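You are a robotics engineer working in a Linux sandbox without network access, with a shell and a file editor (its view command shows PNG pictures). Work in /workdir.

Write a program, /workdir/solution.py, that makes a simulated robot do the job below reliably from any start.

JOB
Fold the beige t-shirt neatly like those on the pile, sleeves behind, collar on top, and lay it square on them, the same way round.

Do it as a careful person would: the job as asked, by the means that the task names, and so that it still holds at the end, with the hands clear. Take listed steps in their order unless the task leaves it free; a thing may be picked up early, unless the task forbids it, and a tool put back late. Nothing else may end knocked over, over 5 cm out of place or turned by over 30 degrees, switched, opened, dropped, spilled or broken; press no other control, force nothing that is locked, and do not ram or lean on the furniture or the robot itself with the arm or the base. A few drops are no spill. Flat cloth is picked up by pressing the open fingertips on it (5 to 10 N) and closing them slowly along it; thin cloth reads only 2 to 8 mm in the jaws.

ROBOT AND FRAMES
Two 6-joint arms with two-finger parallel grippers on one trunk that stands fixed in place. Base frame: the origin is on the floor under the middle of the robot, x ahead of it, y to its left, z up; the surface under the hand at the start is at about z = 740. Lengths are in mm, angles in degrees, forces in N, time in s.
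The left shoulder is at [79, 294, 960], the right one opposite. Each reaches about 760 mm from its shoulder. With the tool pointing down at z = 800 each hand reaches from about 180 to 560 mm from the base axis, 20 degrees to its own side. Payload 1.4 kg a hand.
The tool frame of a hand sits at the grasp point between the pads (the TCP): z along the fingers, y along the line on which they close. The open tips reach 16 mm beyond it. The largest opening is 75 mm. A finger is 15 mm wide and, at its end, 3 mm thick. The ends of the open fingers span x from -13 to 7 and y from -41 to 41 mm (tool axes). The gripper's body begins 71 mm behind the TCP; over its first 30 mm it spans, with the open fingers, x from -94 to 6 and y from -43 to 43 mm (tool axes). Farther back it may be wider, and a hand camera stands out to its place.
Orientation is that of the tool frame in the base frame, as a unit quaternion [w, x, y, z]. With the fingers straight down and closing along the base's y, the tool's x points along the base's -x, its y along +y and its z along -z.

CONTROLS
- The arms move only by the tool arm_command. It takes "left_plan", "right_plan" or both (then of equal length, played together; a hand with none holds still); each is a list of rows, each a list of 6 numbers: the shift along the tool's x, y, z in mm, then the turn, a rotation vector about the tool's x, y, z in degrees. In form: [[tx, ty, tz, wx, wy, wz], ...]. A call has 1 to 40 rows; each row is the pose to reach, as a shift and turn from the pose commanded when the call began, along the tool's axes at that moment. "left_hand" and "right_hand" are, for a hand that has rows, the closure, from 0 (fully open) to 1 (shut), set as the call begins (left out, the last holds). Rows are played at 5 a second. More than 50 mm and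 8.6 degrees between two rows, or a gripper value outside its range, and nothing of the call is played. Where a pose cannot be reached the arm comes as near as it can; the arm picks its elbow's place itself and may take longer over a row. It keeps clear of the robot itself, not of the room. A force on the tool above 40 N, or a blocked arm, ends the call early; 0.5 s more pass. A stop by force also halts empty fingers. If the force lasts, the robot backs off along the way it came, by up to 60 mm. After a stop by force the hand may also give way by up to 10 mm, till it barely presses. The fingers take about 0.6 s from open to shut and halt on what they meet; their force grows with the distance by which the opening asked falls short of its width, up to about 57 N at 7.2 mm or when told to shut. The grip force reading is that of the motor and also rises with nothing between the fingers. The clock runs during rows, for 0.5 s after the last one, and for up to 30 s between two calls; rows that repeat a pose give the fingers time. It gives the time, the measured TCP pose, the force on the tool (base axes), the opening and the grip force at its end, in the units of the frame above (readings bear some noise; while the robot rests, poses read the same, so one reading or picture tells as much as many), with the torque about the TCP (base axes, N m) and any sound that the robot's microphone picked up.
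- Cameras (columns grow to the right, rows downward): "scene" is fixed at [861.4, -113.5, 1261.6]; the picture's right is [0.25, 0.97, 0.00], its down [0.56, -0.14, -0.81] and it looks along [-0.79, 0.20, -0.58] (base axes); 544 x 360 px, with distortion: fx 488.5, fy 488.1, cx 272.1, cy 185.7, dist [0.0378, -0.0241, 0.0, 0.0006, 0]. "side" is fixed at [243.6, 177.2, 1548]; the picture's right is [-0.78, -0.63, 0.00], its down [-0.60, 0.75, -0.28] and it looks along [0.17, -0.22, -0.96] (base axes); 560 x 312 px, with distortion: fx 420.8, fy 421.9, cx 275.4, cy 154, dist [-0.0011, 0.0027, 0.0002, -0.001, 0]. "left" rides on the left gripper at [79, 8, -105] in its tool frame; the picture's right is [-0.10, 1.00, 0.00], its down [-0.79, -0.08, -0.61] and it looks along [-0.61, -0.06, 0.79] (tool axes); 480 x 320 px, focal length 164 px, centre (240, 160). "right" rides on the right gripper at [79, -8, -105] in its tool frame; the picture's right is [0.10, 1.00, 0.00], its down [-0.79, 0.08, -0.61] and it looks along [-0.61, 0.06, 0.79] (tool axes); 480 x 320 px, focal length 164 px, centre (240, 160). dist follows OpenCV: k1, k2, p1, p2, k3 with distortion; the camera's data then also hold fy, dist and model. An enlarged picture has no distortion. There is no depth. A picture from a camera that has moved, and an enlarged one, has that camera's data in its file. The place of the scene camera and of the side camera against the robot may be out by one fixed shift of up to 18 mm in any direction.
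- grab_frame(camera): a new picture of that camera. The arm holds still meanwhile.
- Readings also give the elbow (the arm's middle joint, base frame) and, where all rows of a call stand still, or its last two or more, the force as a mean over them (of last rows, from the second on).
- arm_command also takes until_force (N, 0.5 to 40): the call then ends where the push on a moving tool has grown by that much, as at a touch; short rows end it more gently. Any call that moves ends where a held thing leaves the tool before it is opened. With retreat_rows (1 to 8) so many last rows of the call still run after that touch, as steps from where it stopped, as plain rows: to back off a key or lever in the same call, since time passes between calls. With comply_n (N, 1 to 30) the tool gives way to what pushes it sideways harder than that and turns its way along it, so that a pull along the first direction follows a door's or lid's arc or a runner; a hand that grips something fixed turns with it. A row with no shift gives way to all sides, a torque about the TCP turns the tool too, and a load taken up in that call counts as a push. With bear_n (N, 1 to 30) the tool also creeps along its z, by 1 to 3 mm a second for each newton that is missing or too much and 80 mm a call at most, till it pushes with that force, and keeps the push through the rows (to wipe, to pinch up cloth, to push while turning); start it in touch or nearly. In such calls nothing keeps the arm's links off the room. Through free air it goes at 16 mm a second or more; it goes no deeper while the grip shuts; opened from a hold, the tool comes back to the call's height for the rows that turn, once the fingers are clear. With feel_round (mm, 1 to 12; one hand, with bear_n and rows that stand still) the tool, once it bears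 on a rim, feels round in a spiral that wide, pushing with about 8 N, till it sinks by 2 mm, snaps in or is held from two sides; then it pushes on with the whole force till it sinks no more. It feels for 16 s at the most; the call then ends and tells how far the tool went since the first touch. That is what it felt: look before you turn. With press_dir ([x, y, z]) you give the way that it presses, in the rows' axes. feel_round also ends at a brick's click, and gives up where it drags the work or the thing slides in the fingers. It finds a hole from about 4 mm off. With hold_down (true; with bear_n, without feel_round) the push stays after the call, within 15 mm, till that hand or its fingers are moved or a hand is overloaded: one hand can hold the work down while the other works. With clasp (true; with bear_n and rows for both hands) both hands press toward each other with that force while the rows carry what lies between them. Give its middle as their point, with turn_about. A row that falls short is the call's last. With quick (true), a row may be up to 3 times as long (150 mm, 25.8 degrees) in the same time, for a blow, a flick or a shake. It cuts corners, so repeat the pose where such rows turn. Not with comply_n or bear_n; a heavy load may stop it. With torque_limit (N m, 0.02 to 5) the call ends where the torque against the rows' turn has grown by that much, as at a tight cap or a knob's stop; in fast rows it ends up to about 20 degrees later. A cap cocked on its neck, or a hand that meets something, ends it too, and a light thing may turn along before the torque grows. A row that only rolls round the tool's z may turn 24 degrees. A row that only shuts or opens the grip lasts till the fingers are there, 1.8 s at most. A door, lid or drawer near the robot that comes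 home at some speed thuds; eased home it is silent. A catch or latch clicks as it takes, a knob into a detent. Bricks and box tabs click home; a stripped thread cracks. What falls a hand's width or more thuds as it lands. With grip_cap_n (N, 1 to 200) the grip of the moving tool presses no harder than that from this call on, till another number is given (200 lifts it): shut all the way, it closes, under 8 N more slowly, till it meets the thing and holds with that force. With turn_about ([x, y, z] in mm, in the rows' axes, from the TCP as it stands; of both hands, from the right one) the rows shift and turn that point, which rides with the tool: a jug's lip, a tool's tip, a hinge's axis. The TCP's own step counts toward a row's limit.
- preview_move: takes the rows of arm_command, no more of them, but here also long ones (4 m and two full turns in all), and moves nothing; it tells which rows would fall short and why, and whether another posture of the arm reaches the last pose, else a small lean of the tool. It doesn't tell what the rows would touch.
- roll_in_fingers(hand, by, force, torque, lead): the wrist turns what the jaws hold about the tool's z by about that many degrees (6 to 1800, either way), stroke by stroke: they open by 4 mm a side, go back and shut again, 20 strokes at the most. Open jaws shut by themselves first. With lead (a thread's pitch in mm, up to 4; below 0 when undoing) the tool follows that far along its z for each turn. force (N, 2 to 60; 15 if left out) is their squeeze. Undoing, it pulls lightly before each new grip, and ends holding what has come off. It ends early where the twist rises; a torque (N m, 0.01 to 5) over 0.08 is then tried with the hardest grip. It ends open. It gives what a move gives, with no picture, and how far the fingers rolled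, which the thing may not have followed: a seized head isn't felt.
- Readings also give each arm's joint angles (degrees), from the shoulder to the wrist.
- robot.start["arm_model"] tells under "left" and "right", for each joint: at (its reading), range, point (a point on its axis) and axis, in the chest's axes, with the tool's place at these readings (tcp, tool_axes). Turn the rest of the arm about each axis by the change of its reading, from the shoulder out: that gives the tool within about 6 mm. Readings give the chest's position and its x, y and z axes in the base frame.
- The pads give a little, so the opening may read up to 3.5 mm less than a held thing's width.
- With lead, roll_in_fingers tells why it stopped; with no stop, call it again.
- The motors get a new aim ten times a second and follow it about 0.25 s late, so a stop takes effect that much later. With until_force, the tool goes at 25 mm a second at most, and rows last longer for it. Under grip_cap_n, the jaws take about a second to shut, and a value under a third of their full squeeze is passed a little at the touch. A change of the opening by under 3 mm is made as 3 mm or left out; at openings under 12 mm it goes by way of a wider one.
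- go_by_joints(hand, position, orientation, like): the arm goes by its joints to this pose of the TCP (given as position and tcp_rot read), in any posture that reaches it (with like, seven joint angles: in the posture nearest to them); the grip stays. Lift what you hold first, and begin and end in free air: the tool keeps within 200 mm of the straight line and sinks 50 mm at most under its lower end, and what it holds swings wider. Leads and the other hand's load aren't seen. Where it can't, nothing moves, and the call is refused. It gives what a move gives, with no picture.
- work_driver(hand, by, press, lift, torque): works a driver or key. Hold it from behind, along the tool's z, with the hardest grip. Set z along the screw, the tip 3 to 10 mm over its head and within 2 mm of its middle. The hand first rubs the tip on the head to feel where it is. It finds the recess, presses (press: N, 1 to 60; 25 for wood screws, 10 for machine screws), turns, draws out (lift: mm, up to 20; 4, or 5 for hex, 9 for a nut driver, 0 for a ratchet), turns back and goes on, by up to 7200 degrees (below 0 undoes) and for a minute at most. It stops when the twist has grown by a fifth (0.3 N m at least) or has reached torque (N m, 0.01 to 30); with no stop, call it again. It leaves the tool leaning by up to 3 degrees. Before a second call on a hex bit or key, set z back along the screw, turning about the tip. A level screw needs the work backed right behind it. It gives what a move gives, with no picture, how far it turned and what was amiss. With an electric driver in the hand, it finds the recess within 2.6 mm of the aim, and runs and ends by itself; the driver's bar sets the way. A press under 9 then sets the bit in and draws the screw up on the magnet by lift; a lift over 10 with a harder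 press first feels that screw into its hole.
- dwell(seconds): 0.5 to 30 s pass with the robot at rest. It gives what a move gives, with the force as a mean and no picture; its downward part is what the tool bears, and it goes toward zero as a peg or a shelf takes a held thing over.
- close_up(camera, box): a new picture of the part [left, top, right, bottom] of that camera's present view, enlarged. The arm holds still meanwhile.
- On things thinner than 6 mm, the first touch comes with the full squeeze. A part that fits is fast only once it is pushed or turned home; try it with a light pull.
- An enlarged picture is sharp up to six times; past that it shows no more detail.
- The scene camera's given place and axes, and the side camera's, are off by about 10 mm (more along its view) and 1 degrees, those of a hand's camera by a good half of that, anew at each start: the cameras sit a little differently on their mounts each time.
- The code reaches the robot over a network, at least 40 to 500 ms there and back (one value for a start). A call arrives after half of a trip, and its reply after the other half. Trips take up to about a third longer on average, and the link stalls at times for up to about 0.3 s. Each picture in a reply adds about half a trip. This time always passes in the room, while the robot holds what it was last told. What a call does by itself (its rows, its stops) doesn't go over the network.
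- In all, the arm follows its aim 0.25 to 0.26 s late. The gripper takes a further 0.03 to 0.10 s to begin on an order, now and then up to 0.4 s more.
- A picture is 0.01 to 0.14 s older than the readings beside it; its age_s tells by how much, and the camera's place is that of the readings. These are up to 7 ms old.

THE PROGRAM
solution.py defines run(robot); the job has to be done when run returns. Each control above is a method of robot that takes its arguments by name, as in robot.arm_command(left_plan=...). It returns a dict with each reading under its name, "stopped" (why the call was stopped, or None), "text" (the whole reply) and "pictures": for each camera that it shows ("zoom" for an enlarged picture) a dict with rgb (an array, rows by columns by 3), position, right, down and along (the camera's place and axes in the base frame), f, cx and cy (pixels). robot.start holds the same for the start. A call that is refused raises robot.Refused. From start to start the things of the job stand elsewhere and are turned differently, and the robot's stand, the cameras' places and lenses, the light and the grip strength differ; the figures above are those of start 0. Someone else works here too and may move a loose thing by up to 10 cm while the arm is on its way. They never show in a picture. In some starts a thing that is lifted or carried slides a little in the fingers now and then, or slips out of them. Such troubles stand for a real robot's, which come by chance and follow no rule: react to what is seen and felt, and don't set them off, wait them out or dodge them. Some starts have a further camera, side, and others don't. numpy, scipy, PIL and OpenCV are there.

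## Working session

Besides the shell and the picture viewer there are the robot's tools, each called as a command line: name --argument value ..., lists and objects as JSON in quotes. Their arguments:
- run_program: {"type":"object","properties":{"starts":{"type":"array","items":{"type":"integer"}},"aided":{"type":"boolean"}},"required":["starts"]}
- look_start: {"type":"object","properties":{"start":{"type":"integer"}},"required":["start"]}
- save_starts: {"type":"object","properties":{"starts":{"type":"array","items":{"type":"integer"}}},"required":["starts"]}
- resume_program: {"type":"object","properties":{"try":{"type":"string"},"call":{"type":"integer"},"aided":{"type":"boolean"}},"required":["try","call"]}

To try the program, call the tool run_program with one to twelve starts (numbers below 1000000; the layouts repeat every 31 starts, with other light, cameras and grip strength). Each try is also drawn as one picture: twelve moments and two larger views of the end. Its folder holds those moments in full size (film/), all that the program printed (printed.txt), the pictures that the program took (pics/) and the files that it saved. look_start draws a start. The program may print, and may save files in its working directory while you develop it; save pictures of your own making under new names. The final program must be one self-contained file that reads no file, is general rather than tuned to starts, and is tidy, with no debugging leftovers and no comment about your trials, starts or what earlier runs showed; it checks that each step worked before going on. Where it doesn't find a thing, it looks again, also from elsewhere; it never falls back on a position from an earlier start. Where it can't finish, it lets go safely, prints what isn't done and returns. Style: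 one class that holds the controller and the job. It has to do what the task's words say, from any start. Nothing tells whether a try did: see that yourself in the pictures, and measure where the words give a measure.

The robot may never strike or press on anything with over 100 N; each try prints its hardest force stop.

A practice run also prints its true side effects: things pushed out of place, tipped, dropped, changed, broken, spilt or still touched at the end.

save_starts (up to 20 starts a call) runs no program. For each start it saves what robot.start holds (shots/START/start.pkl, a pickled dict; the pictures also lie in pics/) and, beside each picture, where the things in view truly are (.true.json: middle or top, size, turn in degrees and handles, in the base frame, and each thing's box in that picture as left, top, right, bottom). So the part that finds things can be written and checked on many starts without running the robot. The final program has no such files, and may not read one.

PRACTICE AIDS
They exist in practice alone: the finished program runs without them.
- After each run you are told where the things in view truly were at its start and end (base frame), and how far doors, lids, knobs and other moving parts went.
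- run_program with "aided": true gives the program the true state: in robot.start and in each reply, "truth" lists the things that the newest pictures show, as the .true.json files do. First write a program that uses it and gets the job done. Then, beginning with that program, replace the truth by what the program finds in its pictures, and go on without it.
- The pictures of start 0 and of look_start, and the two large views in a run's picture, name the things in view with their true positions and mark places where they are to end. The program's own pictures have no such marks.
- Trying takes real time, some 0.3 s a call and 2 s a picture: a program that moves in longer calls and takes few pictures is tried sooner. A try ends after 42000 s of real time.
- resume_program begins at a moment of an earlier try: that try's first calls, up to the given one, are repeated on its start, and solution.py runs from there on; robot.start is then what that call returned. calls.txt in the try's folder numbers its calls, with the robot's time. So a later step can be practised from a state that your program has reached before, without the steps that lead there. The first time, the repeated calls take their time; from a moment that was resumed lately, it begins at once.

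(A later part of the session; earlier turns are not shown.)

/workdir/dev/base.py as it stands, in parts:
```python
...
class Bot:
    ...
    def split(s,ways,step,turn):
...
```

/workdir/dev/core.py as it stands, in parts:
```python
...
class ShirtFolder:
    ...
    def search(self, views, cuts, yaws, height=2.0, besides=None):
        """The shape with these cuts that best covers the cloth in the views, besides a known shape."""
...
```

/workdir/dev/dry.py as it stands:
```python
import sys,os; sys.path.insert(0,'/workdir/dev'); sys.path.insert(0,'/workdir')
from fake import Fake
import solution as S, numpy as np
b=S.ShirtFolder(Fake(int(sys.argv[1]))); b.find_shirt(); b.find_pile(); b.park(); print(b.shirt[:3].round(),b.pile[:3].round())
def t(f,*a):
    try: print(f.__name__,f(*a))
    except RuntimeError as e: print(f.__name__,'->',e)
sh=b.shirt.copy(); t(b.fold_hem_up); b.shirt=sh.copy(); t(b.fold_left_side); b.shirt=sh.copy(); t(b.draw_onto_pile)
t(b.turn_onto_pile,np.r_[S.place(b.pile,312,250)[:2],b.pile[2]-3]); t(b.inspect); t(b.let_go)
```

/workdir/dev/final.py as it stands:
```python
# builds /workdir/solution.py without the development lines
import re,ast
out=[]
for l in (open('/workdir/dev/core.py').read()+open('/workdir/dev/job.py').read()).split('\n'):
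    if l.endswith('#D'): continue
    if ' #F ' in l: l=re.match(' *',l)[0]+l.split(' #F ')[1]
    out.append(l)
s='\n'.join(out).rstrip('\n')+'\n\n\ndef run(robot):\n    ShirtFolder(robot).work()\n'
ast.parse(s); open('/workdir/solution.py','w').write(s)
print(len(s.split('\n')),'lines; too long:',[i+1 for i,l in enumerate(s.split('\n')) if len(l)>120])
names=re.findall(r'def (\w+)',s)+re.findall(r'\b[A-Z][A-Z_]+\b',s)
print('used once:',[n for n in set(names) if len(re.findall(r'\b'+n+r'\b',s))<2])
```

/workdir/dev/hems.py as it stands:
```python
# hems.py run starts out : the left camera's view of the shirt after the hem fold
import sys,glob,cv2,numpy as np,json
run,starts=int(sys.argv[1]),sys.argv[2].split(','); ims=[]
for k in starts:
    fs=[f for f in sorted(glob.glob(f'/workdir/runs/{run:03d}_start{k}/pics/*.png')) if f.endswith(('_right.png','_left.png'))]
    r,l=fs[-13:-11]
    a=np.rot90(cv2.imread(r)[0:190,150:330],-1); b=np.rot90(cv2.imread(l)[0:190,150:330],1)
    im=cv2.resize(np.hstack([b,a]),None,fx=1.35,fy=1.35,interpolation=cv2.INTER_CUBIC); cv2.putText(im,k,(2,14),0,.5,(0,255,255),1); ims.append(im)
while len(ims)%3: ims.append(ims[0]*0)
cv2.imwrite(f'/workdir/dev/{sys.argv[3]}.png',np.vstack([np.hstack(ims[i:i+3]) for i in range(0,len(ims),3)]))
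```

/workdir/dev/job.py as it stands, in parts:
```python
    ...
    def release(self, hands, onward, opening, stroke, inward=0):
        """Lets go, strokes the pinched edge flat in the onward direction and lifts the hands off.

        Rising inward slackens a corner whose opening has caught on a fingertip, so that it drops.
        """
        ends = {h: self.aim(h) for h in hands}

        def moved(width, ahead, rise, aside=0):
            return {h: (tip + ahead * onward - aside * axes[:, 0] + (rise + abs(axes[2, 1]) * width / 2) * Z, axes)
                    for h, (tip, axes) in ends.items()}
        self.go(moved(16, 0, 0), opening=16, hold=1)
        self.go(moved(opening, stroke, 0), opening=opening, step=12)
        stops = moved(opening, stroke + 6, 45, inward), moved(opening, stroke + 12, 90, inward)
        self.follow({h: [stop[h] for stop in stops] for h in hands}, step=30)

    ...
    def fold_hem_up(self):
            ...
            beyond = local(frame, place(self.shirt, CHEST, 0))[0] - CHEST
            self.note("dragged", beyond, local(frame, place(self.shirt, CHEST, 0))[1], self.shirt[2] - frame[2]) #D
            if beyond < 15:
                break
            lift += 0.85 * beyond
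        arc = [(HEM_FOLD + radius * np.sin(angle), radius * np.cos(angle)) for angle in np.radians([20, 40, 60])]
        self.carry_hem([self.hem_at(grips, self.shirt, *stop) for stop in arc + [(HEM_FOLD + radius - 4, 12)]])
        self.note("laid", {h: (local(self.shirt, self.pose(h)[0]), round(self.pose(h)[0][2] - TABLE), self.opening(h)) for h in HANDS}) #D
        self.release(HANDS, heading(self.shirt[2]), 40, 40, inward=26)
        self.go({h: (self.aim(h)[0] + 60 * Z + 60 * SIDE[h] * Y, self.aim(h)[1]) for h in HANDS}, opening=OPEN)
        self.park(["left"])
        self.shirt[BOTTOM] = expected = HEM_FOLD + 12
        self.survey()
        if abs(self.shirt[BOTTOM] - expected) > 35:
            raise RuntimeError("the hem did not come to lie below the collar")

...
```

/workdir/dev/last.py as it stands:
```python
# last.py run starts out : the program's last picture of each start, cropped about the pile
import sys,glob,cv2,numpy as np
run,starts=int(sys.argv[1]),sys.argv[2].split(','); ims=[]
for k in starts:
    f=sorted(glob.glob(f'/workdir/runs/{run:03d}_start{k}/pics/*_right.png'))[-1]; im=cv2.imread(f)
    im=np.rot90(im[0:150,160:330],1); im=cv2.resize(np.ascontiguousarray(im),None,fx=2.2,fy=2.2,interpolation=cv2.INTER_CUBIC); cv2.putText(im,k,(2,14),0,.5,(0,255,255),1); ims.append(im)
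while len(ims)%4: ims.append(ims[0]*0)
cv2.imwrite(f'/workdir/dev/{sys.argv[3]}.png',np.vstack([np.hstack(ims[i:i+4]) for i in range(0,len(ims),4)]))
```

View /workdir/dev/a.png

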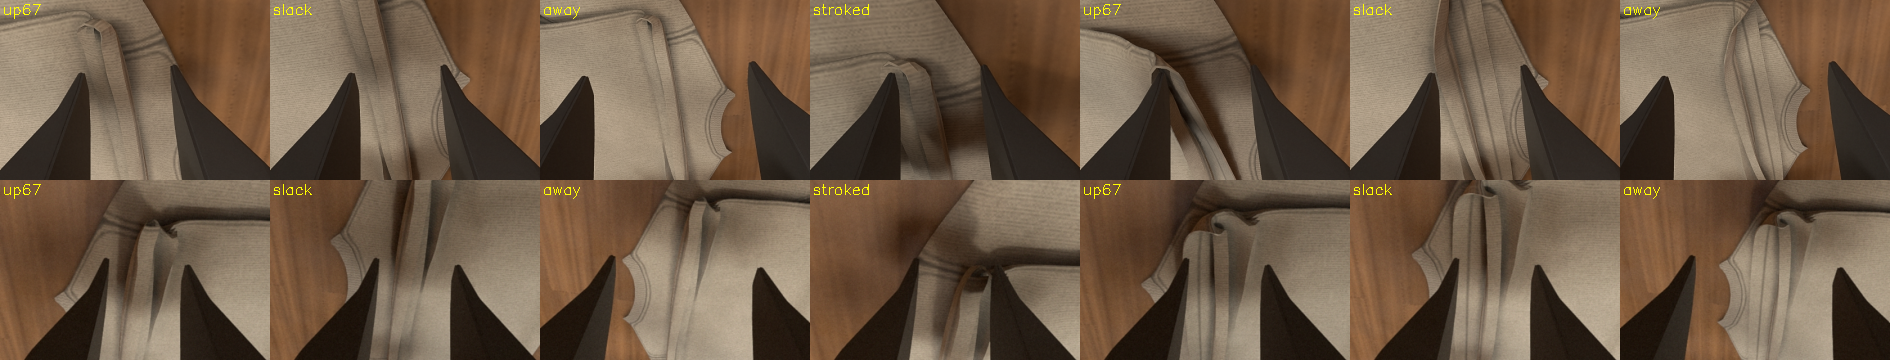

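```bash
cd /workdir; python3 - <<'E'
p='dev/job.py'; s=open(p).read()
s=s.replace("stops = moved(opening, stroke + 6, 45, inward), moved(opening, stroke + 12, 90, inward)","stops = moved(opening, stroke + 9, 67), moved(opening, stroke + 12, 90, inward)")
s=s.replace("40, 40, inward=26)","40, 40, inward=30)").replace("Rising inward slackens a corner","Ending inward slackens a corner")
open(p,'w').write(s)
E
python3 dev/final.py; python3 dev/dry.py 3 2>&1 | tail -2; diff dev/sol_045.py solution.py
```

```text
972 lines; too long: []
used once: ['INTER_LINEAR', 'INTER_CUBIC', '__init__', 'run']
inspect -> the shirt lies off the pile's edges or part of it sticks out; the shirt's front does not lie flat on top (its edges are within 26 mm of the pile's, its collar within 8 mm of the middle)
let_go None
711c711
<         Rising inward slackens a corner whose opening has caught on a fingertip, so that it drops.
---
>         Ending inward slackens a corner whose opening has caught on a fingertip, so that it drops.
720c720
<         stops = moved(opening, stroke + 6, 45, inward), moved(opening, stroke + 12, 90, inward)
---
>         stops = moved(opening, stroke + 9, 67), moved(opening, stroke + 12, 90, inward)
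834c834
<         self.release(HANDS, heading(self.shirt[2]), 40, 40, inward=26)
---
>         self.release(HANDS, heading(self.shirt[2]), 40, 40, inward=30)
```

run_program --starts '[136,137,138,139,140,141,142,143,144,145,146,147]'

```text
start 136: the program ran to its end; ended at 263 s after 146 calls; force stops 0; side effects: none; picture: runs/048_start136/film.png
truly, at the start (base frame, mm): beige t-shirt middle [494.0, 53.0, 742.0], its own corners (two of the hem, then the upper outer ends) [[315.0, -168.0, 742.0], [227.0, 153.0, 742.0], [538.0, 327.0, 743.0], [671.0, -160.0, 743.0]], the middle of its top edge [690.0, 107.0, 742.0], 100% lying open; water pan middle [230.0, 458.0, 772.0], turned -75.0 degrees; side handle middle [444.0, 470.0, 762.0], turned -75.0 degrees; lid knob middle [343.0, 499.0, 757.0], turned -75.0 degrees; handle rest middle [438.0, 494.0, 750.0], turned -75.0 degrees; side handle middle [431.0, 518.0, 762.0], turned -75.0 degrees; folded beige t-shirt middle [506.0, -359.0, 771.0], turned -71.0 degrees; folded beige t-shirt middle [505.0, -349.0, 750.0], turned -74.0 degrees
truly, at the end (base frame, mm): beige t-shirt middle [488.0, -357.0, 793.0], its own corners (two of the hem, then the upper outer ends) [[563.0, -303.0, 789.0], [571.0, -397.0, 789.0], [487.0, -292.0, 791.0], [545.0, -387.0, 782.0]], the middle of its top edge [606.0, -330.0, 783.0], 29% lying open; water pan middle [230.0, 458.0, 772.0], turned -75.0 degrees; lid knob middle [343.0, 499.0, 757.0], turned -75.0 degrees; side handle middle [444.0, 470.0, 762.0], turned -75.0 degrees; side handle middle [431.0, 518.0, 762.0], turned -75.0 degrees; handle rest middle [438.0, 494.0, 750.0], turned -75.0 degrees; fire door middle [148.0, 594.0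, 784.0], turned -75.0 degrees; smoker lid middle [349.0, 646.0, 775.0], turned -75.0 degrees; folded beige t-shirt middle [506.0, -359.0, 771.0], turned -72.0 degrees; folded beige t-shirt middle [505.0, -349.0, 750.0], turned -74.0 degrees; parts stand middle [123.0, 678.0, 763.0], turned -75.0 degrees
Done: the shirt lies folded on the pile; its edges are within 10 mm of the pile's, its collar within 2 mm of the middle.

start 137: the program ran to its end; ended at 275 s after 148 calls; force stops 0; side effects: none; picture: runs/048_start137/film.png
truly, at the start (base frame, mm): beige t-shirt middle [459.0, -53.0, 742.0], its own corners (two of the hem, then the upper outer ends) [[279.0, -274.0, 742.0], [191.0, 47.0, 742.0], [503.0, 221.0, 743.0], [636.0, -266.0, 743.0]], the middle of its top edge [654.0, 1.0, 742.0], 100% lying open; side handle middle [409.0, 364.0, 762.0], turned -75.0 degrees; water pan middle [194.0, 352.0, 772.0], turned -75.0 degrees; lid knob middle [307.0, 393.0, 757.0], turned -75.0 degrees; folded beige t-shirt middle [498.0, -443.0, 771.0], turned -66.0 degrees; folded beige t-shirt middle [498.0, -433.0, 750.0], turned -69.0 degrees; handle rest middle [402.0, 388.0, 750.0], turned -75.0 degrees; side handle middle [396.0, 412.0, 762.0], turned -75.0 degrees
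truly, at the end (base frame, mm): beige t-shirt middle [478.0, -442.0, 793.0], its own corners (two of the hem, then the upper outer ends) [[509.0, -355.0, 797.0], [566.0, -484.0, 792.0], [466.0, -395.0, 788.0], [526.0, -467.0, 782.0]], the middle of its top edge [594.0, -402.0, 783.0], 30% lying open; lid knob middle [307.0, 393.0, 757.0], turned -75.0 degrees; water pan middle [194.0, 352.0, 772.0], turned -75.0 degrees; smoker lid middle [314.0, 540.0, 775.0], turned -75.0 degrees; side handle middle [396.0, 412.0, 762.0], turned -75.0 degrees; side handle middle [409.0, 364.0, 762.0], turned -75.0 degrees; handle rest middle [402.0, 388.0, 750.0], turned -75.0 degrees; folded beige t-shirt middle [498.0, -443.0, 771.0], turned -66.0 degrees; folded beige t-shirt middle [498.0, -433.0, 750.0], turned -69.0 degrees; leaflet middle [606.0, 605.0, 873.0], turned -75.0 degrees
Done: the shirt lies folded on the pile; its edges are within 12 mm of the pile's, its collar within 8 mm of the middle.

start 138: the program ran to its end; ended at 249 s after 148 calls; force stops 0; side effects: none; picture: runs/048_start138/film.png
truly, at the start (base frame, mm): beige t-shirt middle [459.0, 18.0, 742.0], its own corners (two of the hem, then the upper outer ends) [[279.0, -204.0, 742.0], [191.0, 118.0, 742.0], [503.0, 292.0, 743.0], [636.0, -195.0, 743.0]], the middle of its top edge [654.0, 72.0, 742.0], 100% lying open; water pan middle [194.0, 423.0, 772.0], turned -75.0 degrees; side handle middle [409.0, 435.0, 762.0], turned -75.0 degrees; lid knob middle [307.0, 464.0, 757.0], turned -75.0 degrees; handle rest middle [402.0, 459.0, 750.0], turned -75.0 degrees; side handle middle [396.0, 483.0, 762.0], turned -75.0 degrees; folded beige t-shirt middle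 [467.0, -370.0, 771.0], turned -74.0 degrees; folded beige t-shirt middle [466.0, -360.0, 750.0], turned -77.0 degrees
truly, at the end (base frame, mm): beige t-shirt middle [453.0, -373.0, 793.0], its own corners (two of the hem, then the upper outer ends) [[527.0, -321.0, 786.0], [518.0, -410.0, 799.0], [452.0, -312.0, 791.0], [506.0, -403.0, 782.0]], the middle of its top edge [571.0, -347.0, 783.0], 29% lying open; lid knob middle [307.0, 464.0, 757.0], turned -75.0 degrees; water pan middle [194.0, 423.0, 772.0], turned -75.0 degrees; side handle middle [409.0, 435.0, 762.0], turned -75.0 degrees; side handle middle [396.0, 483.0, 762.0], turned -75.0 degrees; handle rest middle [402.0, 459.0, 750.0], turned -75.0 degrees; fire door middle [112.0, 558.0, 784.0], turned -75.0 degrees; smoker lid middle [314.0, 611.0, 775.0], turned -75.0 degrees; folded beige t-shirt middle [467.0, -370.0, 771.0], turned -74.0 degrees; folded beige t-shirt middle [466.0, -360.0, 750.0], turned -77.0 degrees; parts stand middle [88.0, 642.0, 763.0], turned -75.0 degrees
Done: the shirt lies folded on the pile; its edges are within 4 mm of the pile's, its collar within 2 mm of the middle.

start 139: the program ran to its end; ended at 295 s after 148 calls; force stops 0; side effects: none; picture: runs/048_start139/film.png
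truly, at the start (base frame, mm): beige t-shirt middle [459.0, 18.0, 742.0], its own corners (two of the hem, then the upper outer ends) [[279.0, -204.0, 742.0], [191.0, 118.0, 742.0], [503.0, 292.0, 743.0], [636.0, -195.0, 743.0]], the middle of its top edge [654.0, 72.0, 742.0], 100% lying open; side handle middle [409.0, 435.0, 762.0], turned -75.0 degrees; lid knob middle [307.0, 464.0, 757.0], turned -75.0 degrees; water pan middle [194.0, 423.0, 772.0], turned -75.0 degrees; handle rest middle [402.0, 459.0, 750.0], turned -75.0 degrees; side handle middle [396.0, 483.0, 762.0], turned -75.0 degrees
truly, at the end (base frame, mm): beige t-shirt middle [505.0, -385.0, 793.0], its own corners (two of the hem, then the upper outer ends) [[564.0, -323.0, 786.0], [579.0, -406.0, 790.0], [496.0, -341.0, 797.0], [551.0, -405.0, 783.0]], the middle of its top edge [617.0, -329.0, 783.0], 30% lying open; lid knob middle [307.0, 464.0, 757.0], turned -75.0 degrees; water pan middle [194.0, 423.0, 772.0], turned -75.0 degrees; side handle middle [409.0, 435.0, 762.0], turned -75.0 degrees; side handle middle [396.0, 483.0, 762.0], turned -75.0 degrees; handle rest middle [402.0, 459.0, 750.0], turned -75.0 degrees; fire door middle [112.0, 558.0, 784.0], turned -75.0 degrees; smoker lid middle [314.0, 611.0, 775.0], turned -75.0 degrees; folded beige t-shirt middle [519.0, -383.0, 771.0], turned -62.0 degrees; folded beige t-shirt middle [521.0, -376.0, 750.0], turned -65.0 degrees; parts stand middle [88.0, 642.0, 763.0], turned -75.0 degrees
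Done: the shirt lies folded on the pile; its edges are within 6 mm of the pile's, its collar within 10 mm of the middle.

start 140: the program ran to its end; ended at 294 s after 145 calls; force stops 0; side effects: none; picture: runs/048_start140/film.png
truly, at the start (base frame, mm): beige t-shirt middle [530.0, 89.0, 742.0], its own corners (two of the hem, then the upper outer ends) [[350.0, -133.0, 742.0], [262.0, 188.0, 742.0], [574.0, 363.0, 743.0], [707.0, -124.0, 743.0]], the middle of its top edge [725.0, 142.0, 742.0], 100% lying open; water pan middle [265.0, 493.0, 772.0], turned -75.0 degrees; side handle middle [480.0, 505.0, 762.0], turned -75.0 degrees; lid knob middle [378.0, 535.0, 757.0], turned -75.0 degrees; handle rest middle [473.0, 530.0, 750.0], turned -75.0 degrees; side handle middle [466.0, 554.0, 762.0], turned -75.0 degrees
truly, at the end (base frame, mm): beige t-shirt middle [534.0, -340.0, 794.0], its own corners (two of the hem, then the upper outer ends) [[625.0, -303.0, 784.0], [601.0, -401.0, 796.0], [555.0, -275.0, 794.0], [577.0, -396.0, 782.0]], the middle of its top edge [656.0, -330.0, 783.0], 28% lying open; water pan middle [265.0, 493.0, 772.0], turned -75.0 degrees; lid knob middle [378.0, 535.0, 757.0], turned -75.0 degrees; side handle middle [480.0, 505.0, 762.0], turned -75.0 degrees; side handle middle [466.0, 554.0, 762.0], turned -75.0 degrees; handle rest middle [473.0, 530.0, 750.0], turned -75.0 degrees; smoker lid middle [385.0, 682.0, 775.0], turned -75.0 degrees; folded beige t-shirt middle [551.0, -345.0, 771.0], turned -85.0 degrees; folded beige t-shirt middle [552.0, -338.0, 750.0], turned -87.0 degrees; parts stand middle [158.0, 713.0, 763.0], turned -75.0 degrees
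Done: the shirt lies folded on the pile; its edges are within 8 mm of the pile's, its collar within 4 mm of the middle.

start 141: the program ran to its end; ended at 254 s after 148 calls; force stops 0; side effects: none; picture: runs/048_start141/film.png
truly, at the start (base frame, mm): beige t-shirt middle [459.0, 89.0, 742.0], its own corners (two of the hem, then the upper outer ends) [[279.0, -133.0, 742.0], [191.0, 188.0, 742.0], [503.0, 363.0, 743.0], [636.0, -124.0, 743.0]], the middle of its top edge [654.0, 142.0, 742.0], 100% lying open; side handle middle [409.0, 505.0, 762.0], turned -75.0 degrees; water pan middle [194.0, 493.0, 772.0], turned -75.0 degrees; lid knob middle [307.0, 535.0, 757.0], turned -75.0 degrees; handle rest middle [402.0, 530.0, 750.0], turned -75.0 degrees; side handle middle [396.0, 554.0, 762.0], turned -75.0 degrees; folded beige t-shirt middle [489.0, -321.0, 771.0], turned -64.0 degrees; folded beige t-shirt middle [489.0, -312.0, 750.0], turned -67.0 degrees
truly, at the end (base frame, mm): beige t-shirt middle [468.0, -318.0, 793.0], its own corners (two of the hem, then the upper outer ends) [[521.0, -265.0, 792.0], [551.0, -354.0, 793.0], [466.0, -267.0, 794.0], [521.0, -343.0, 782.0]], the middle of its top edge [579.0, -269.0, 783.0], 30% lying open; water pan middle [194.0, 493.0, 772.0], turned -75.0 degrees; lid knob middle [307.0, 535.0, 757.0], turned -75.0 degrees; side handle middle [409.0, 505.0, 762.0], turned -75.0 degrees; side handle middle [396.0, 554.0, 762.0], turned -75.0 degrees; handle rest middle [402.0, 530.0, 750.0], turned -75.0 degrees; fire door middle [112.0, 629.0, 784.0], turned -75.0 degrees; folded beige t-shirt middle [489.0, -321.0, 771.0], turned -64.0 degrees; smoker lid middle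 [314.0, 682.0, 775.0], turned -75.0 degrees; folded beige t-shirt middle [489.0, -312.0, 750.0], turned -67.0 degrees; parts stand middle [88.0, 713.0, 763.0], turned -75.0 degrees
Done: the shirt lies folded on the pile; its edges are within 10 mm of the pile's, its collar within 12 mm of the middle.

start 142: the program ran to its end; ended at 267 s after 148 calls; force stops 0; side effects: none; picture: runs/048_start142/film.png
truly, at the start (base frame, mm): beige t-shirt middle [459.0, -53.0, 742.0], its own corners (two of the hem, then the upper outer ends) [[279.0, -274.0, 742.0], [191.0, 47.0, 742.0], [503.0, 221.0, 743.0], [636.0, -266.0, 743.0]], the middle of its top edge [654.0, 1.0, 742.0], 100% lying open; water pan middle [194.0, 352.0, 772.0], turned -75.0 degrees; side handle middle [409.0, 364.0, 762.0], turned -75.0 degrees; lid knob middle [307.0, 393.0, 757.0], turned -75.0 degrees; handle rest middle [402.0, 388.0, 750.0], turned -75.0 degrees; side handle middle [396.0, 412.0, 762.0], turned -75.0 degrees; folded beige t-shirt middle [487.0, -465.0, 771.0], turned -85.0 degrees; folded beige t-shirt middle [488.0, -458.0, 750.0], turned -87.0 degrees
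truly, at the end (base frame, mm): beige t-shirt middle [471.0, -465.0, 794.0], its own corners (two of the hem, then the upper outer ends) [[554.0, -432.0, 793.0], [538.0, -511.0, 790.0], [478.0, -409.0, 796.0], [519.0, -507.0, 782.0]], the middle of its top edge [591.0, -453.0, 783.0], 29% lying open; lid knob middle [307.0, 393.0, 757.0], turned -75.0 degrees; water pan middle [194.0, 352.0, 772.0], turned -75.0 degrees; smoker lid middle [314.0, 540.0, 775.0], turned -75.0 degrees; side handle middle [396.0, 412.0, 762.0], turned -75.0 degrees; fire door middle [112.0, 488.0, 784.0], turned -75.0 degrees; side handle middle [409.0, 364.0, 762.0], turned -75.0 degrees; handle rest middle [402.0, 388.0, 750.0], turned -75.0 degrees; folded beige t-shirt middle [487.0, -465.0, 771.0], turned -85.0 degrees; parts stand middle [88.0, 572.0, 763.0], turned -75.0 degrees; folded beige t-shirt middle [488.0, -458.0, 750.0], turned -87.0 degrees; leaflet middle [606.0, 605.0, 873.0], turned -75.0 degrees
Done: the shirt lies folded on the pile; its edges are within 6 mm of the pile's, its collar within 2 mm of the middle.

start 143: the program ran to its end; ended at 239 s after 146 calls; force stops 0; side effects: none; picture: runs/048_start143/film.png
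truly, at the start (base frame, mm): beige t-shirt middle [494.0, 53.0, 742.0], its own corners (two of the hem, then the upper outer ends) [[315.0, -168.0, 742.0], [227.0, 153.0, 742.0], [538.0, 327.0, 743.0], [671.0, -160.0, 743.0]], the middle of its top edge [690.0, 107.0, 742.0], 100% lying open; water pan middle [230.0, 458.0, 772.0], turned -75.0 degrees; folded beige t-shirt middle [546.0, -358.0, 771.0], turned -72.0 degrees; folded beige t-shirt middle [546.0, -349.0, 750.0], turned -75.0 degrees; lid knob middle [343.0, 499.0, 757.0], turned -75.0 degrees; side handle middle [444.0, 470.0, 762.0], turned -75.0 degrees; handle rest middle [438.0, 494.0, 750.0], turned -75.0 degrees; side handle middle [431.0, 518.0, 762.0], turned -75.0 degrees
truly, at the end (base frame, mm): beige t-shirt middle [529.0, -355.0, 793.0], its own corners (two of the hem, then the upper outer ends) [[605.0, -301.0, 791.0], [610.0, -382.0, 797.0], [503.0, -306.0, 799.0], [584.0, -397.0, 783.0]], the middle of its top edge [650.0, -320.0, 783.0], 28% lying open; water pan middle [230.0, 458.0, 772.0], turned -75.0 degrees; lid knob middle [343.0, 499.0, 757.0], turned -75.0 degrees; side handle middle [444.0, 470.0, 762.0], turned -75.0 degrees; side handle middle [431.0, 518.0, 762.0], turned -75.0 degrees; fire door middle [148.0, 594.0, 784.0], turned -75.0 degrees; handle rest middle [438.0, 494.0, 750.0], turned -75.0 degrees; smoker lid middle [349.0, 646.0, 775.0], turned -75.0 degrees; folded beige t-shirt middle [546.0, -358.0, 771.0], turned -72.0 degrees; folded beige t-shirt middle [546.0, -349.0, 750.0], turned -75.0 degrees; parts stand middle [123.0, 678.0, 763.0], turned -75.0 degrees
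Done: the shirt lies folded on the pile; its edges are within 2 mm of the pile's, its collar within 4 mm of the middle.

start 144: the program ran to its end; ended at 256 s after 148 calls; force stops 0; side effects: none; picture: runs/048_start144/film.png
truly, at the start (base frame, mm): beige t-shirt middle [459.0, 89.0, 742.0], its own corners (two of the hem, then the upper outer ends) [[279.0, -133.0, 742.0], [191.0, 188.0, 742.0], [503.0, 363.0, 743.0], [636.0, -124.0, 743.0]], the middle of its top edge [654.0, 142.0, 742.0], 100% lying open; folded beige t-shirt middle [496.0, -330.0, 771.0], turned -82.0 degrees; folded beige t-shirt middle [497.0, -322.0, 750.0], turned -85.0 degrees; side handle middle [409.0, 505.0, 762.0], turned -75.0 degrees; water pan middle [194.0, 493.0, 772.0], turned -75.0 degrees; lid knob middle [307.0, 535.0, 757.0], turned -75.0 degrees; handle rest middle [402.0, 530.0, 750.0], turned -75.0 degrees; side handle middle [396.0, 554.0, 762.0], turned -75.0 degrees
truly, at the end (base frame, mm): beige t-shirt middle [474.0, -342.0, 794.0], its own corners (two of the hem, then the upper outer ends) [[554.0, -300.0, 788.0], [545.0, -420.0, 799.0], [507.0, -306.0, 787.0], [519.0, -373.0, 784.0]], the middle of its top edge [591.0, -340.0, 783.0], 30% lying open; water pan middle [194.0, 493.0, 772.0], turned -75.0 degrees; folded beige t-shirt middle [496.0, -330.0, 771.0], turned -82.0 degrees; folded beige t-shirt middle [497.0, -322.0, 750.0], turned -85.0 degrees
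Done: the shirt lies folded on the pile; its edges are within 18 mm of the pile's, its collar within 10 mm of the middle.

start 145: the program ran to its end; ended at 268 s after 161 calls; force stops 0; side effects: none; picture: runs/048_start145/film.png
truly, at the start (base frame, mm): beige t-shirt middle [459.0, 18.0, 742.0], its own corners (two of the hem, then the upper outer ends) [[279.0, -204.0, 742.0], [191.0, 118.0, 742.0], [503.0, 292.0, 743.0], [636.0, -195.0, 743.0]], the middle of its top edge [654.0, 72.0, 742.0], 100% lying open; folded beige t-shirt middle [481.0, -375.0, 771.0], turned -87.0 degrees; side handle middle [409.0, 435.0, 762.0], turned -75.0 degrees; folded beige t-shirt middle [483.0, -369.0, 750.0], turned -90.0 degrees; lid knob middle [307.0, 464.0, 757.0], turned -75.0 degrees; handle rest middle [402.0, 459.0, 750.0], turned -75.0 degrees; water pan middle [194.0, 423.0, 772.0], turned -75.0 degrees; side handle middle [396.0, 483.0, 762.0], turned -75.0 degrees
truly, at the end (base frame, mm): beige t-shirt middle [462.0, -366.0, 793.0], its own corners (two of the hem, then the upper outer ends) [[541.0, -344.0, 787.0], [509.0, -390.0, 803.0], [459.0, -310.0, 795.0], [506.0, -417.0, 782.0]], the middle of its top edge [587.0, -354.0, 793.0], 29% lying open; lid knob middle [307.0, 464.0, 757.0], turned -75.0 degrees; water pan middle [194.0, 423.0, 772.0], turned -75.0 degrees; side handle middle [409.0, 435.0, 762.0], turned -75.0 degrees; side handle middle [396.0, 483.0, 762.0], turned -75.0 degrees; handle rest middle [402.0, 459.0, 750.0], turned -75.0 degrees; fire door middle [112.0, 558.0, 784.0], turned -75.0 degrees; smoker lid middle [314.0, 611.0, 775.0], turned -75.0 degrees; folded beige t-shirt middle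 [481.0, -375.0, 771.0], turned -87.0 degrees; folded beige t-shirt middle [483.0, -369.0, 750.0], turned -90.0 degrees; parts stand middle [88.0, 642.0, 763.0], turned -75.0 degrees
Done: the shirt lies folded on the pile; its edges are within 10 mm of the pile's, its collar within 14 mm of the middle.

start 146: the program ran to its end; ended at 254 s after 148 calls; force stops 0; side effects: none; picture: runs/048_start146/film.png
truly, at the start (base frame, mm): beige t-shirt middle [459.0, -53.0, 742.0], its own corners (two of the hem, then the upper outer ends) [[279.0, -274.0, 742.0], [191.0, 47.0, 742.0], [503.0, 221.0, 743.0], [636.0, -266.0, 743.0]], the middle of its top edge [654.0, 1.0, 742.0], 100% lying open; side handle middle [409.0, 364.0, 762.0], turned -75.0 degrees; folded beige t-shirt middle [473.0, -506.0, 771.0], turned -92.0 degrees; water pan middle [194.0, 352.0, 772.0], turned -75.0 degrees; folded beige t-shirt middle [475.0, -501.0, 750.0], turned -94.0 degrees; lid knob middle [307.0, 393.0, 757.0], turned -75.0 degrees; handle rest middle [402.0, 388.0, 750.0], turned -75.0 degrees; side handle middle [396.0, 412.0, 762.0], turned -75.0 degrees
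truly, at the end (base frame, mm): beige t-shirt middle [457.0, -508.0, 793.0], its own corners (two of the hem, then the upper outer ends) [[546.0, -470.0, 785.0], [501.0, -582.0, 793.0], [465.0, -458.0, 795.0], [488.0, -545.0, 790.0]], the middle of its top edge [579.0, -514.0, 783.0], 30% lying open; lid knob middle [307.0, 393.0, 757.0], turned -75.0 degrees; water pan middle [194.0, 352.0, 772.0], turned -75.0 degrees; smoker lid middle [314.0, 540.0, 775.0], turned -75.0 degrees; side handle middle [396.0, 412.0, 762.0], turned -75.0 degrees; side handle middle [409.0, 364.0, 762.0], turned -75.0 degrees; handle rest middle [402.0, 388.0, 750.0], turned -75.0 degrees; folded beige t-shirt middle [473.0, -506.0, 771.0], turned -92.0 degrees; folded beige t-shirt middle [475.0, -501.0, 750.0], turned -94.0 degrees; leaflet middle [606.0, 605.0, 873.0], turned -75.0 degrees
Done: the shirt lies folded on the pile; its edges are within 6 mm of the pile's, its collar within 4 mm of the middle.

start 147: the program ran to its end; ended at 254 s after 145 calls; force stops 0; side effects: none; picture: runs/048_start147/film.png
truly, at the start (base frame, mm): beige t-shirt middle [459.0, -53.0, 742.0], its own corners (two of the hem, then the upper outer ends) [[279.0, -274.0, 742.0], [191.0, 47.0, 742.0], [503.0, 221.0, 743.0], [636.0, -266.0, 743.0]], the middle of its top edge [654.0, 1.0, 742.0], 100% lying open; water pan middle [194.0, 352.0, 772.0], turned -75.0 degrees; side handle middle [409.0, 364.0, 762.0], turned -75.0 degrees; lid knob middle [307.0, 393.0, 757.0], turned -75.0 degrees; handle rest middle [402.0, 388.0, 750.0], turned -75.0 degrees; side handle middle [396.0, 412.0, 762.0], turned -75.0 degrees
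truly, at the end (base frame, mm): beige t-shirt middle [538.0, -463.0, 794.0], its own corners (two of the hem, then the upper outer ends) [[624.0, -432.0, 790.0], [579.0, -516.0, 792.0], [572.0, -402.0, 794.0], [555.0, -530.0, 782.0]], the middle of its top edge [658.0, -489.0, 783.0], 28% lying open; water pan middle [194.0, 352.0, 772.0], turned -75.0 degrees; folded beige t-shirt middle [551.0, -476.0, 771.0], turned -100.0 degrees; folded beige t-shirt middle [554.0, -472.0, 750.0], turned -102.0 degrees; leaflet middle [606.0, 605.0, 873.0], turned -75.0 degrees
Done: the shirt lies folded on the pile; its edges are within 10 mm of the pile's, its collar within 2 mm of the middle.
```

```bash
cd /workdir; cp solution.py dev/sol_048.py; python3 dev/last.py 48 136,137,138,139,140,141,142,143,144,145,146,147 a; python3 dev/hems.py 48 136,137,138,139,140,141,142,143,144,145,146,147 b
```

```text
(no output)
```

View /workdir/dev/a.png

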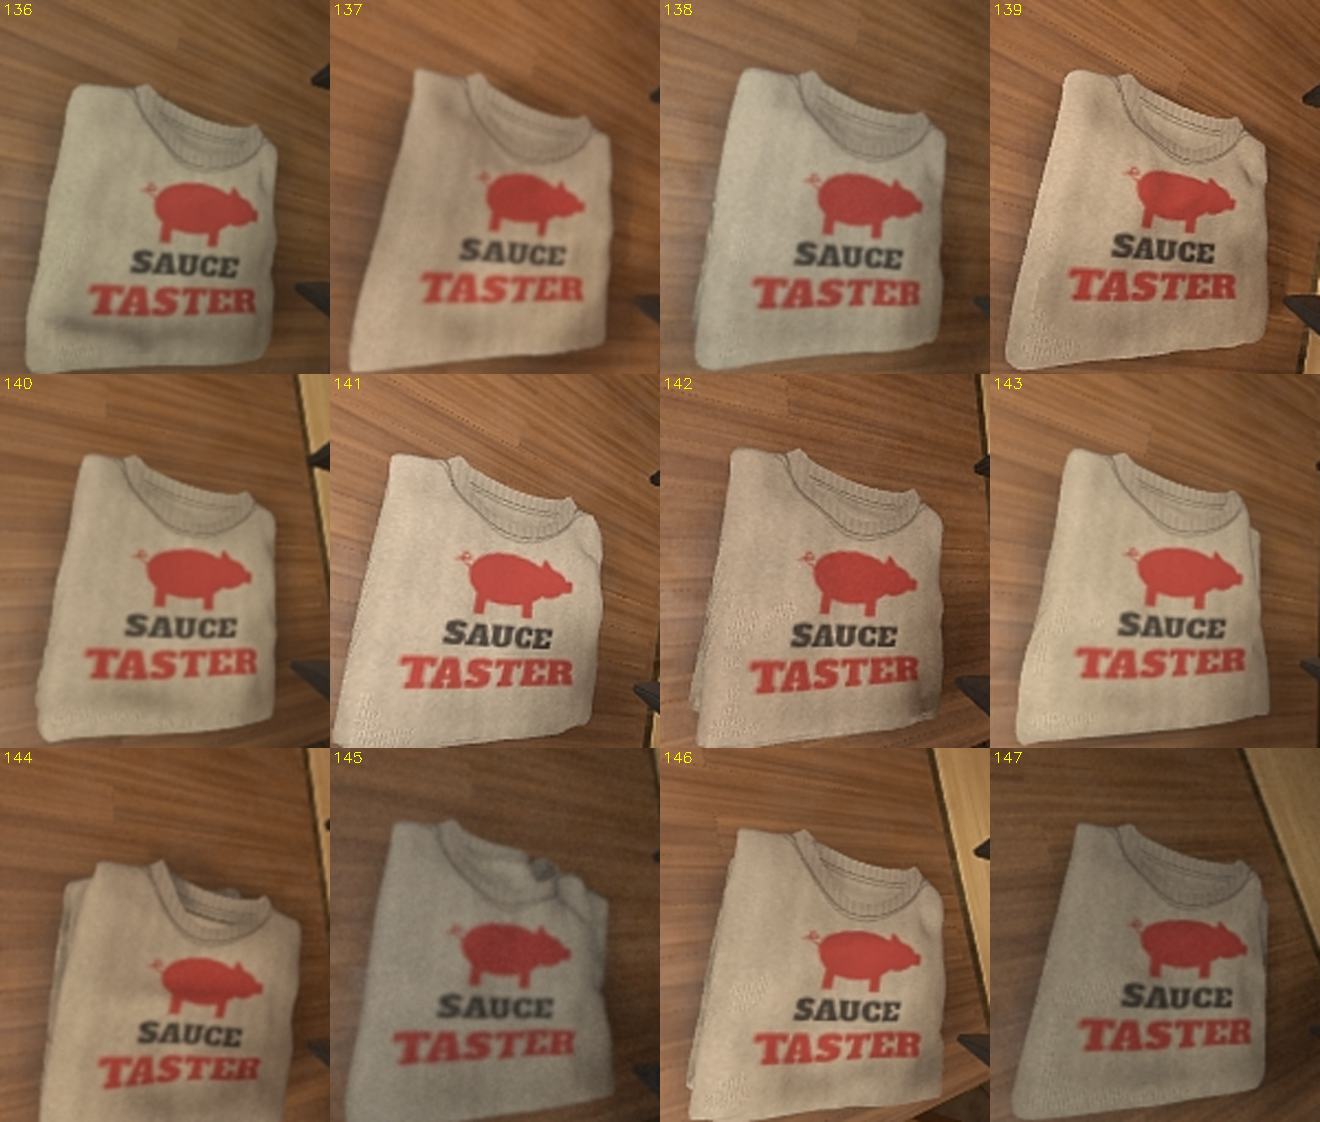

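View /workdir/dev/b.png

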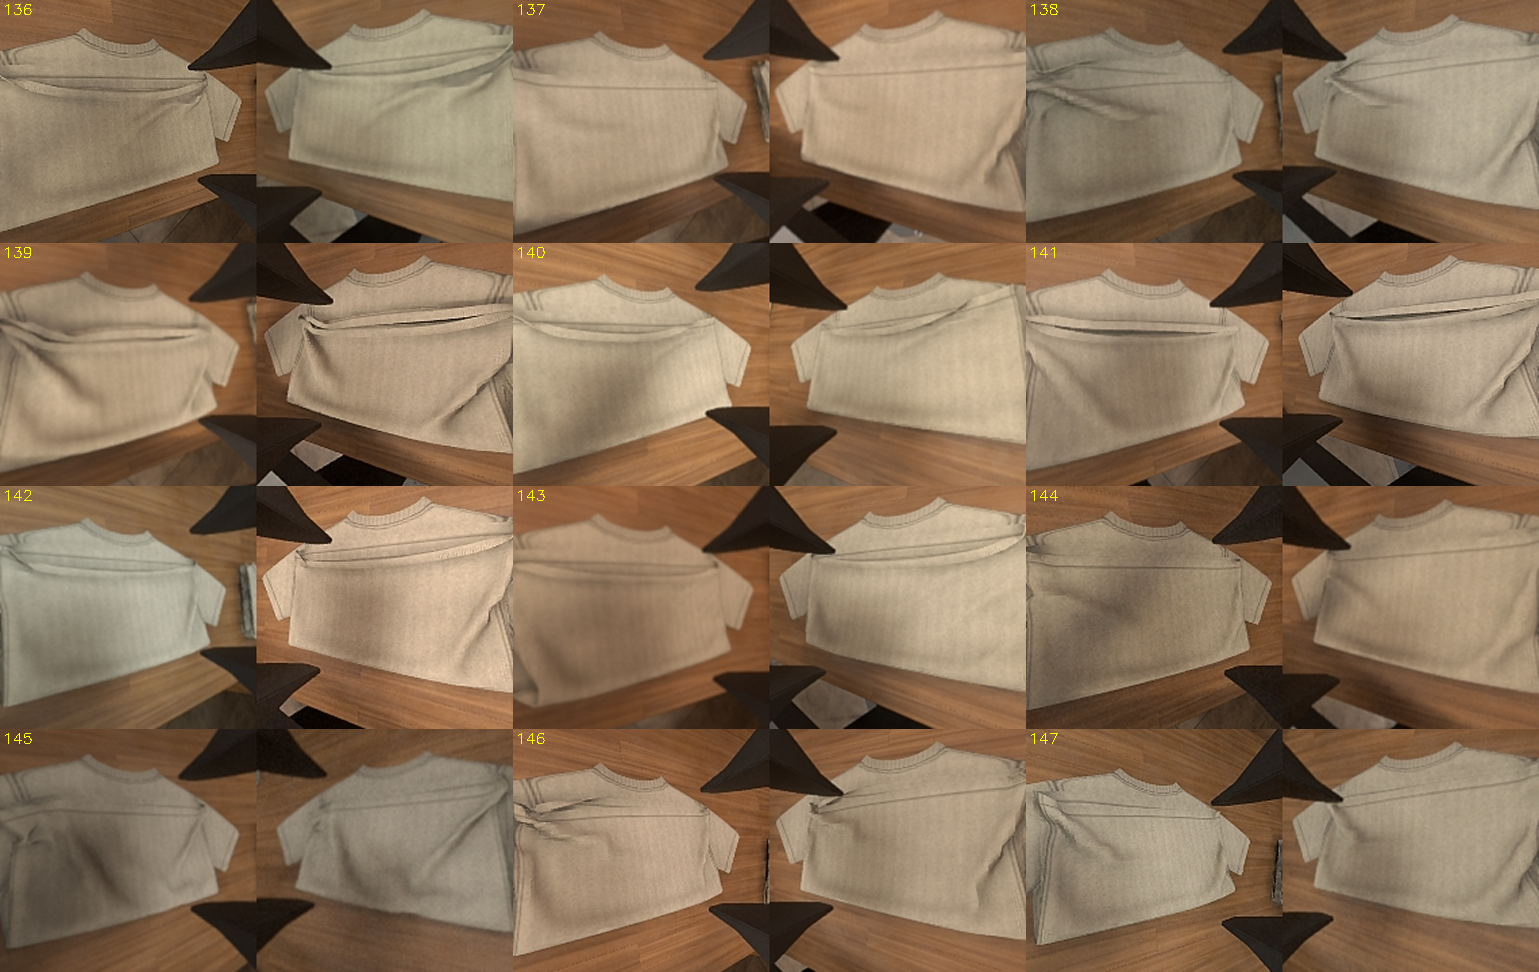

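save_starts --starts '[113,114,130,144,145]'

```text
shots/113: start.pkl, pics/000_scene.true.json, pics/000_right.true.json, pics/000_left.true.json, pics/000_side.true.json
shots/114: start.pkl, pics/000_scene.true.json, pics/000_right.true.json, pics/000_left.true.json, pics/000_side.true.json
shots/130: start.pkl, pics/000_scene.true.json, pics/000_right.true.json, pics/000_left.true.json, pics/000_side.true.json
shots/144: start.pkl, pics/000_scene.true.json, pics/000_right.true.json, pics/000_left.true.json, pics/000_side.true.json
shots/145: start.pkl, pics/000_scene.true.json, pics/000_right.true.json, pics/000_left.true.json, pics/000_side.true.json
```

```bash
cd /workdir; python3 - <<'E'
import glob,re,numpy as np
rows=[]
for d in sorted(glob.glob('runs/0[23]*_start*')):
    if int(d[5:8])<25: continue
    try: L=open(d+'/log.txt').read()
    except: continue
    e=re.search(r'left edge (\S+) (\S+) near far (\S+) (\S+) yaw (\S+)',L); b=re.search(r'cuff at \[([^\]]*)\] body at \[([^\]]*)\] (\S+)',L); ln=re.search(r'line \[([^\]]*)\] (\d+)',L); dr=re.findall(r'dragged (\S+)',L)
    if not(b and e and ln): continue
    body=np.array(b.group(2).split(),float); rel=float(b.group(3))
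    rows.append((int(d[5:8]),int(d.split('start')[1])%31,*np.array(ln.group(1).split(),float),int(ln.group(2)),float(dr[-1]),*np.array(b.group(1).split(),float),*body,rel,body[0]-(312-1.4*rel),*[float(e.group(i)) for i in (1,2,5)]))
R=np.array(rows); np.set_printoptions(precision=0,suppress=True,linewidth=200,threshold=10000)
print('run lay lineU lineV near dragged cuffU cuffV bodyU bodyV rel astray edgeU edgeV edgeYaw'); print(R[np.argsort(R[:,11])].round().astype(int))
np.set_printoptions(precision=3)
for name,y in (('yaw',R[:,14]),('u',R[:,12]),('v',R[:,13])):
    A=np.c_[np.ones(len(R)),R[:,10],R[:,11],R[:,9]-420]; c=np.linalg.lstsq(A,y,rcond=None)[0]; print(name,c,(y-A@c).std(),y.std())
E
```

```text
run lay lineU lineV near dragged cuffU cuffV bodyU bodyV rel astray edgeU edgeV edgeYaw
[[  36   16 -141    0  176    2  352  211  281  449   17   -7  316  230   -7]
 [  36    9 -149    4  176    1  336  165  287  410   14   -5  307  244   -3]
 [  36    8 -164    8  176   -2  335  166  301  414    9    1  312  264   -2]
 [  36   10 -162   30  176   10  328  166  302  411    8    2  309  236    0]
 [  30   16 -139    0  176    0  354  212  293  452   15    2  308  237   -3]
 [  36   26 -167    8  176    3  338  161  306  407    8    5  310  254   -1]
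 [  36    0 -143   33  176    9  345  174  308  421   10   10  307  242   -5]
 [  36   20 -134    5  176    2  354  184  308  428   11   12  313  237   -5]
 [  30   13 -175   18  176    2  316  144  364  381  -11   37  314  236    0]
 [  36   13 -175   17  176    1  336  166  368  409   -7   47  323  250   -6]
 [  36   15 -175    0  176   -3  328  164  378  406  -11   51  323  264   -8]
 [  36   17 -175    0  176    2  364  158  390  404   -6   69  320  267   -8]
 [  36   17 -175    2  176   -3  362  169  392  413   -6   72  316  256   -7]
 [  36   30 -175    3  176   -7  348  167  402  404  -12   73  318  254   -6]]
yaw [-2.142 -0.063 -0.101 -0.089] 1.5762127601228444 2.7132299794454893
u [318.263  -0.732  -0.048   0.187] 2.913669680528357 5.363487909096133
v [234.89    0.665   0.37   -0.262] 9.236564520413282 11.744571042809177
```

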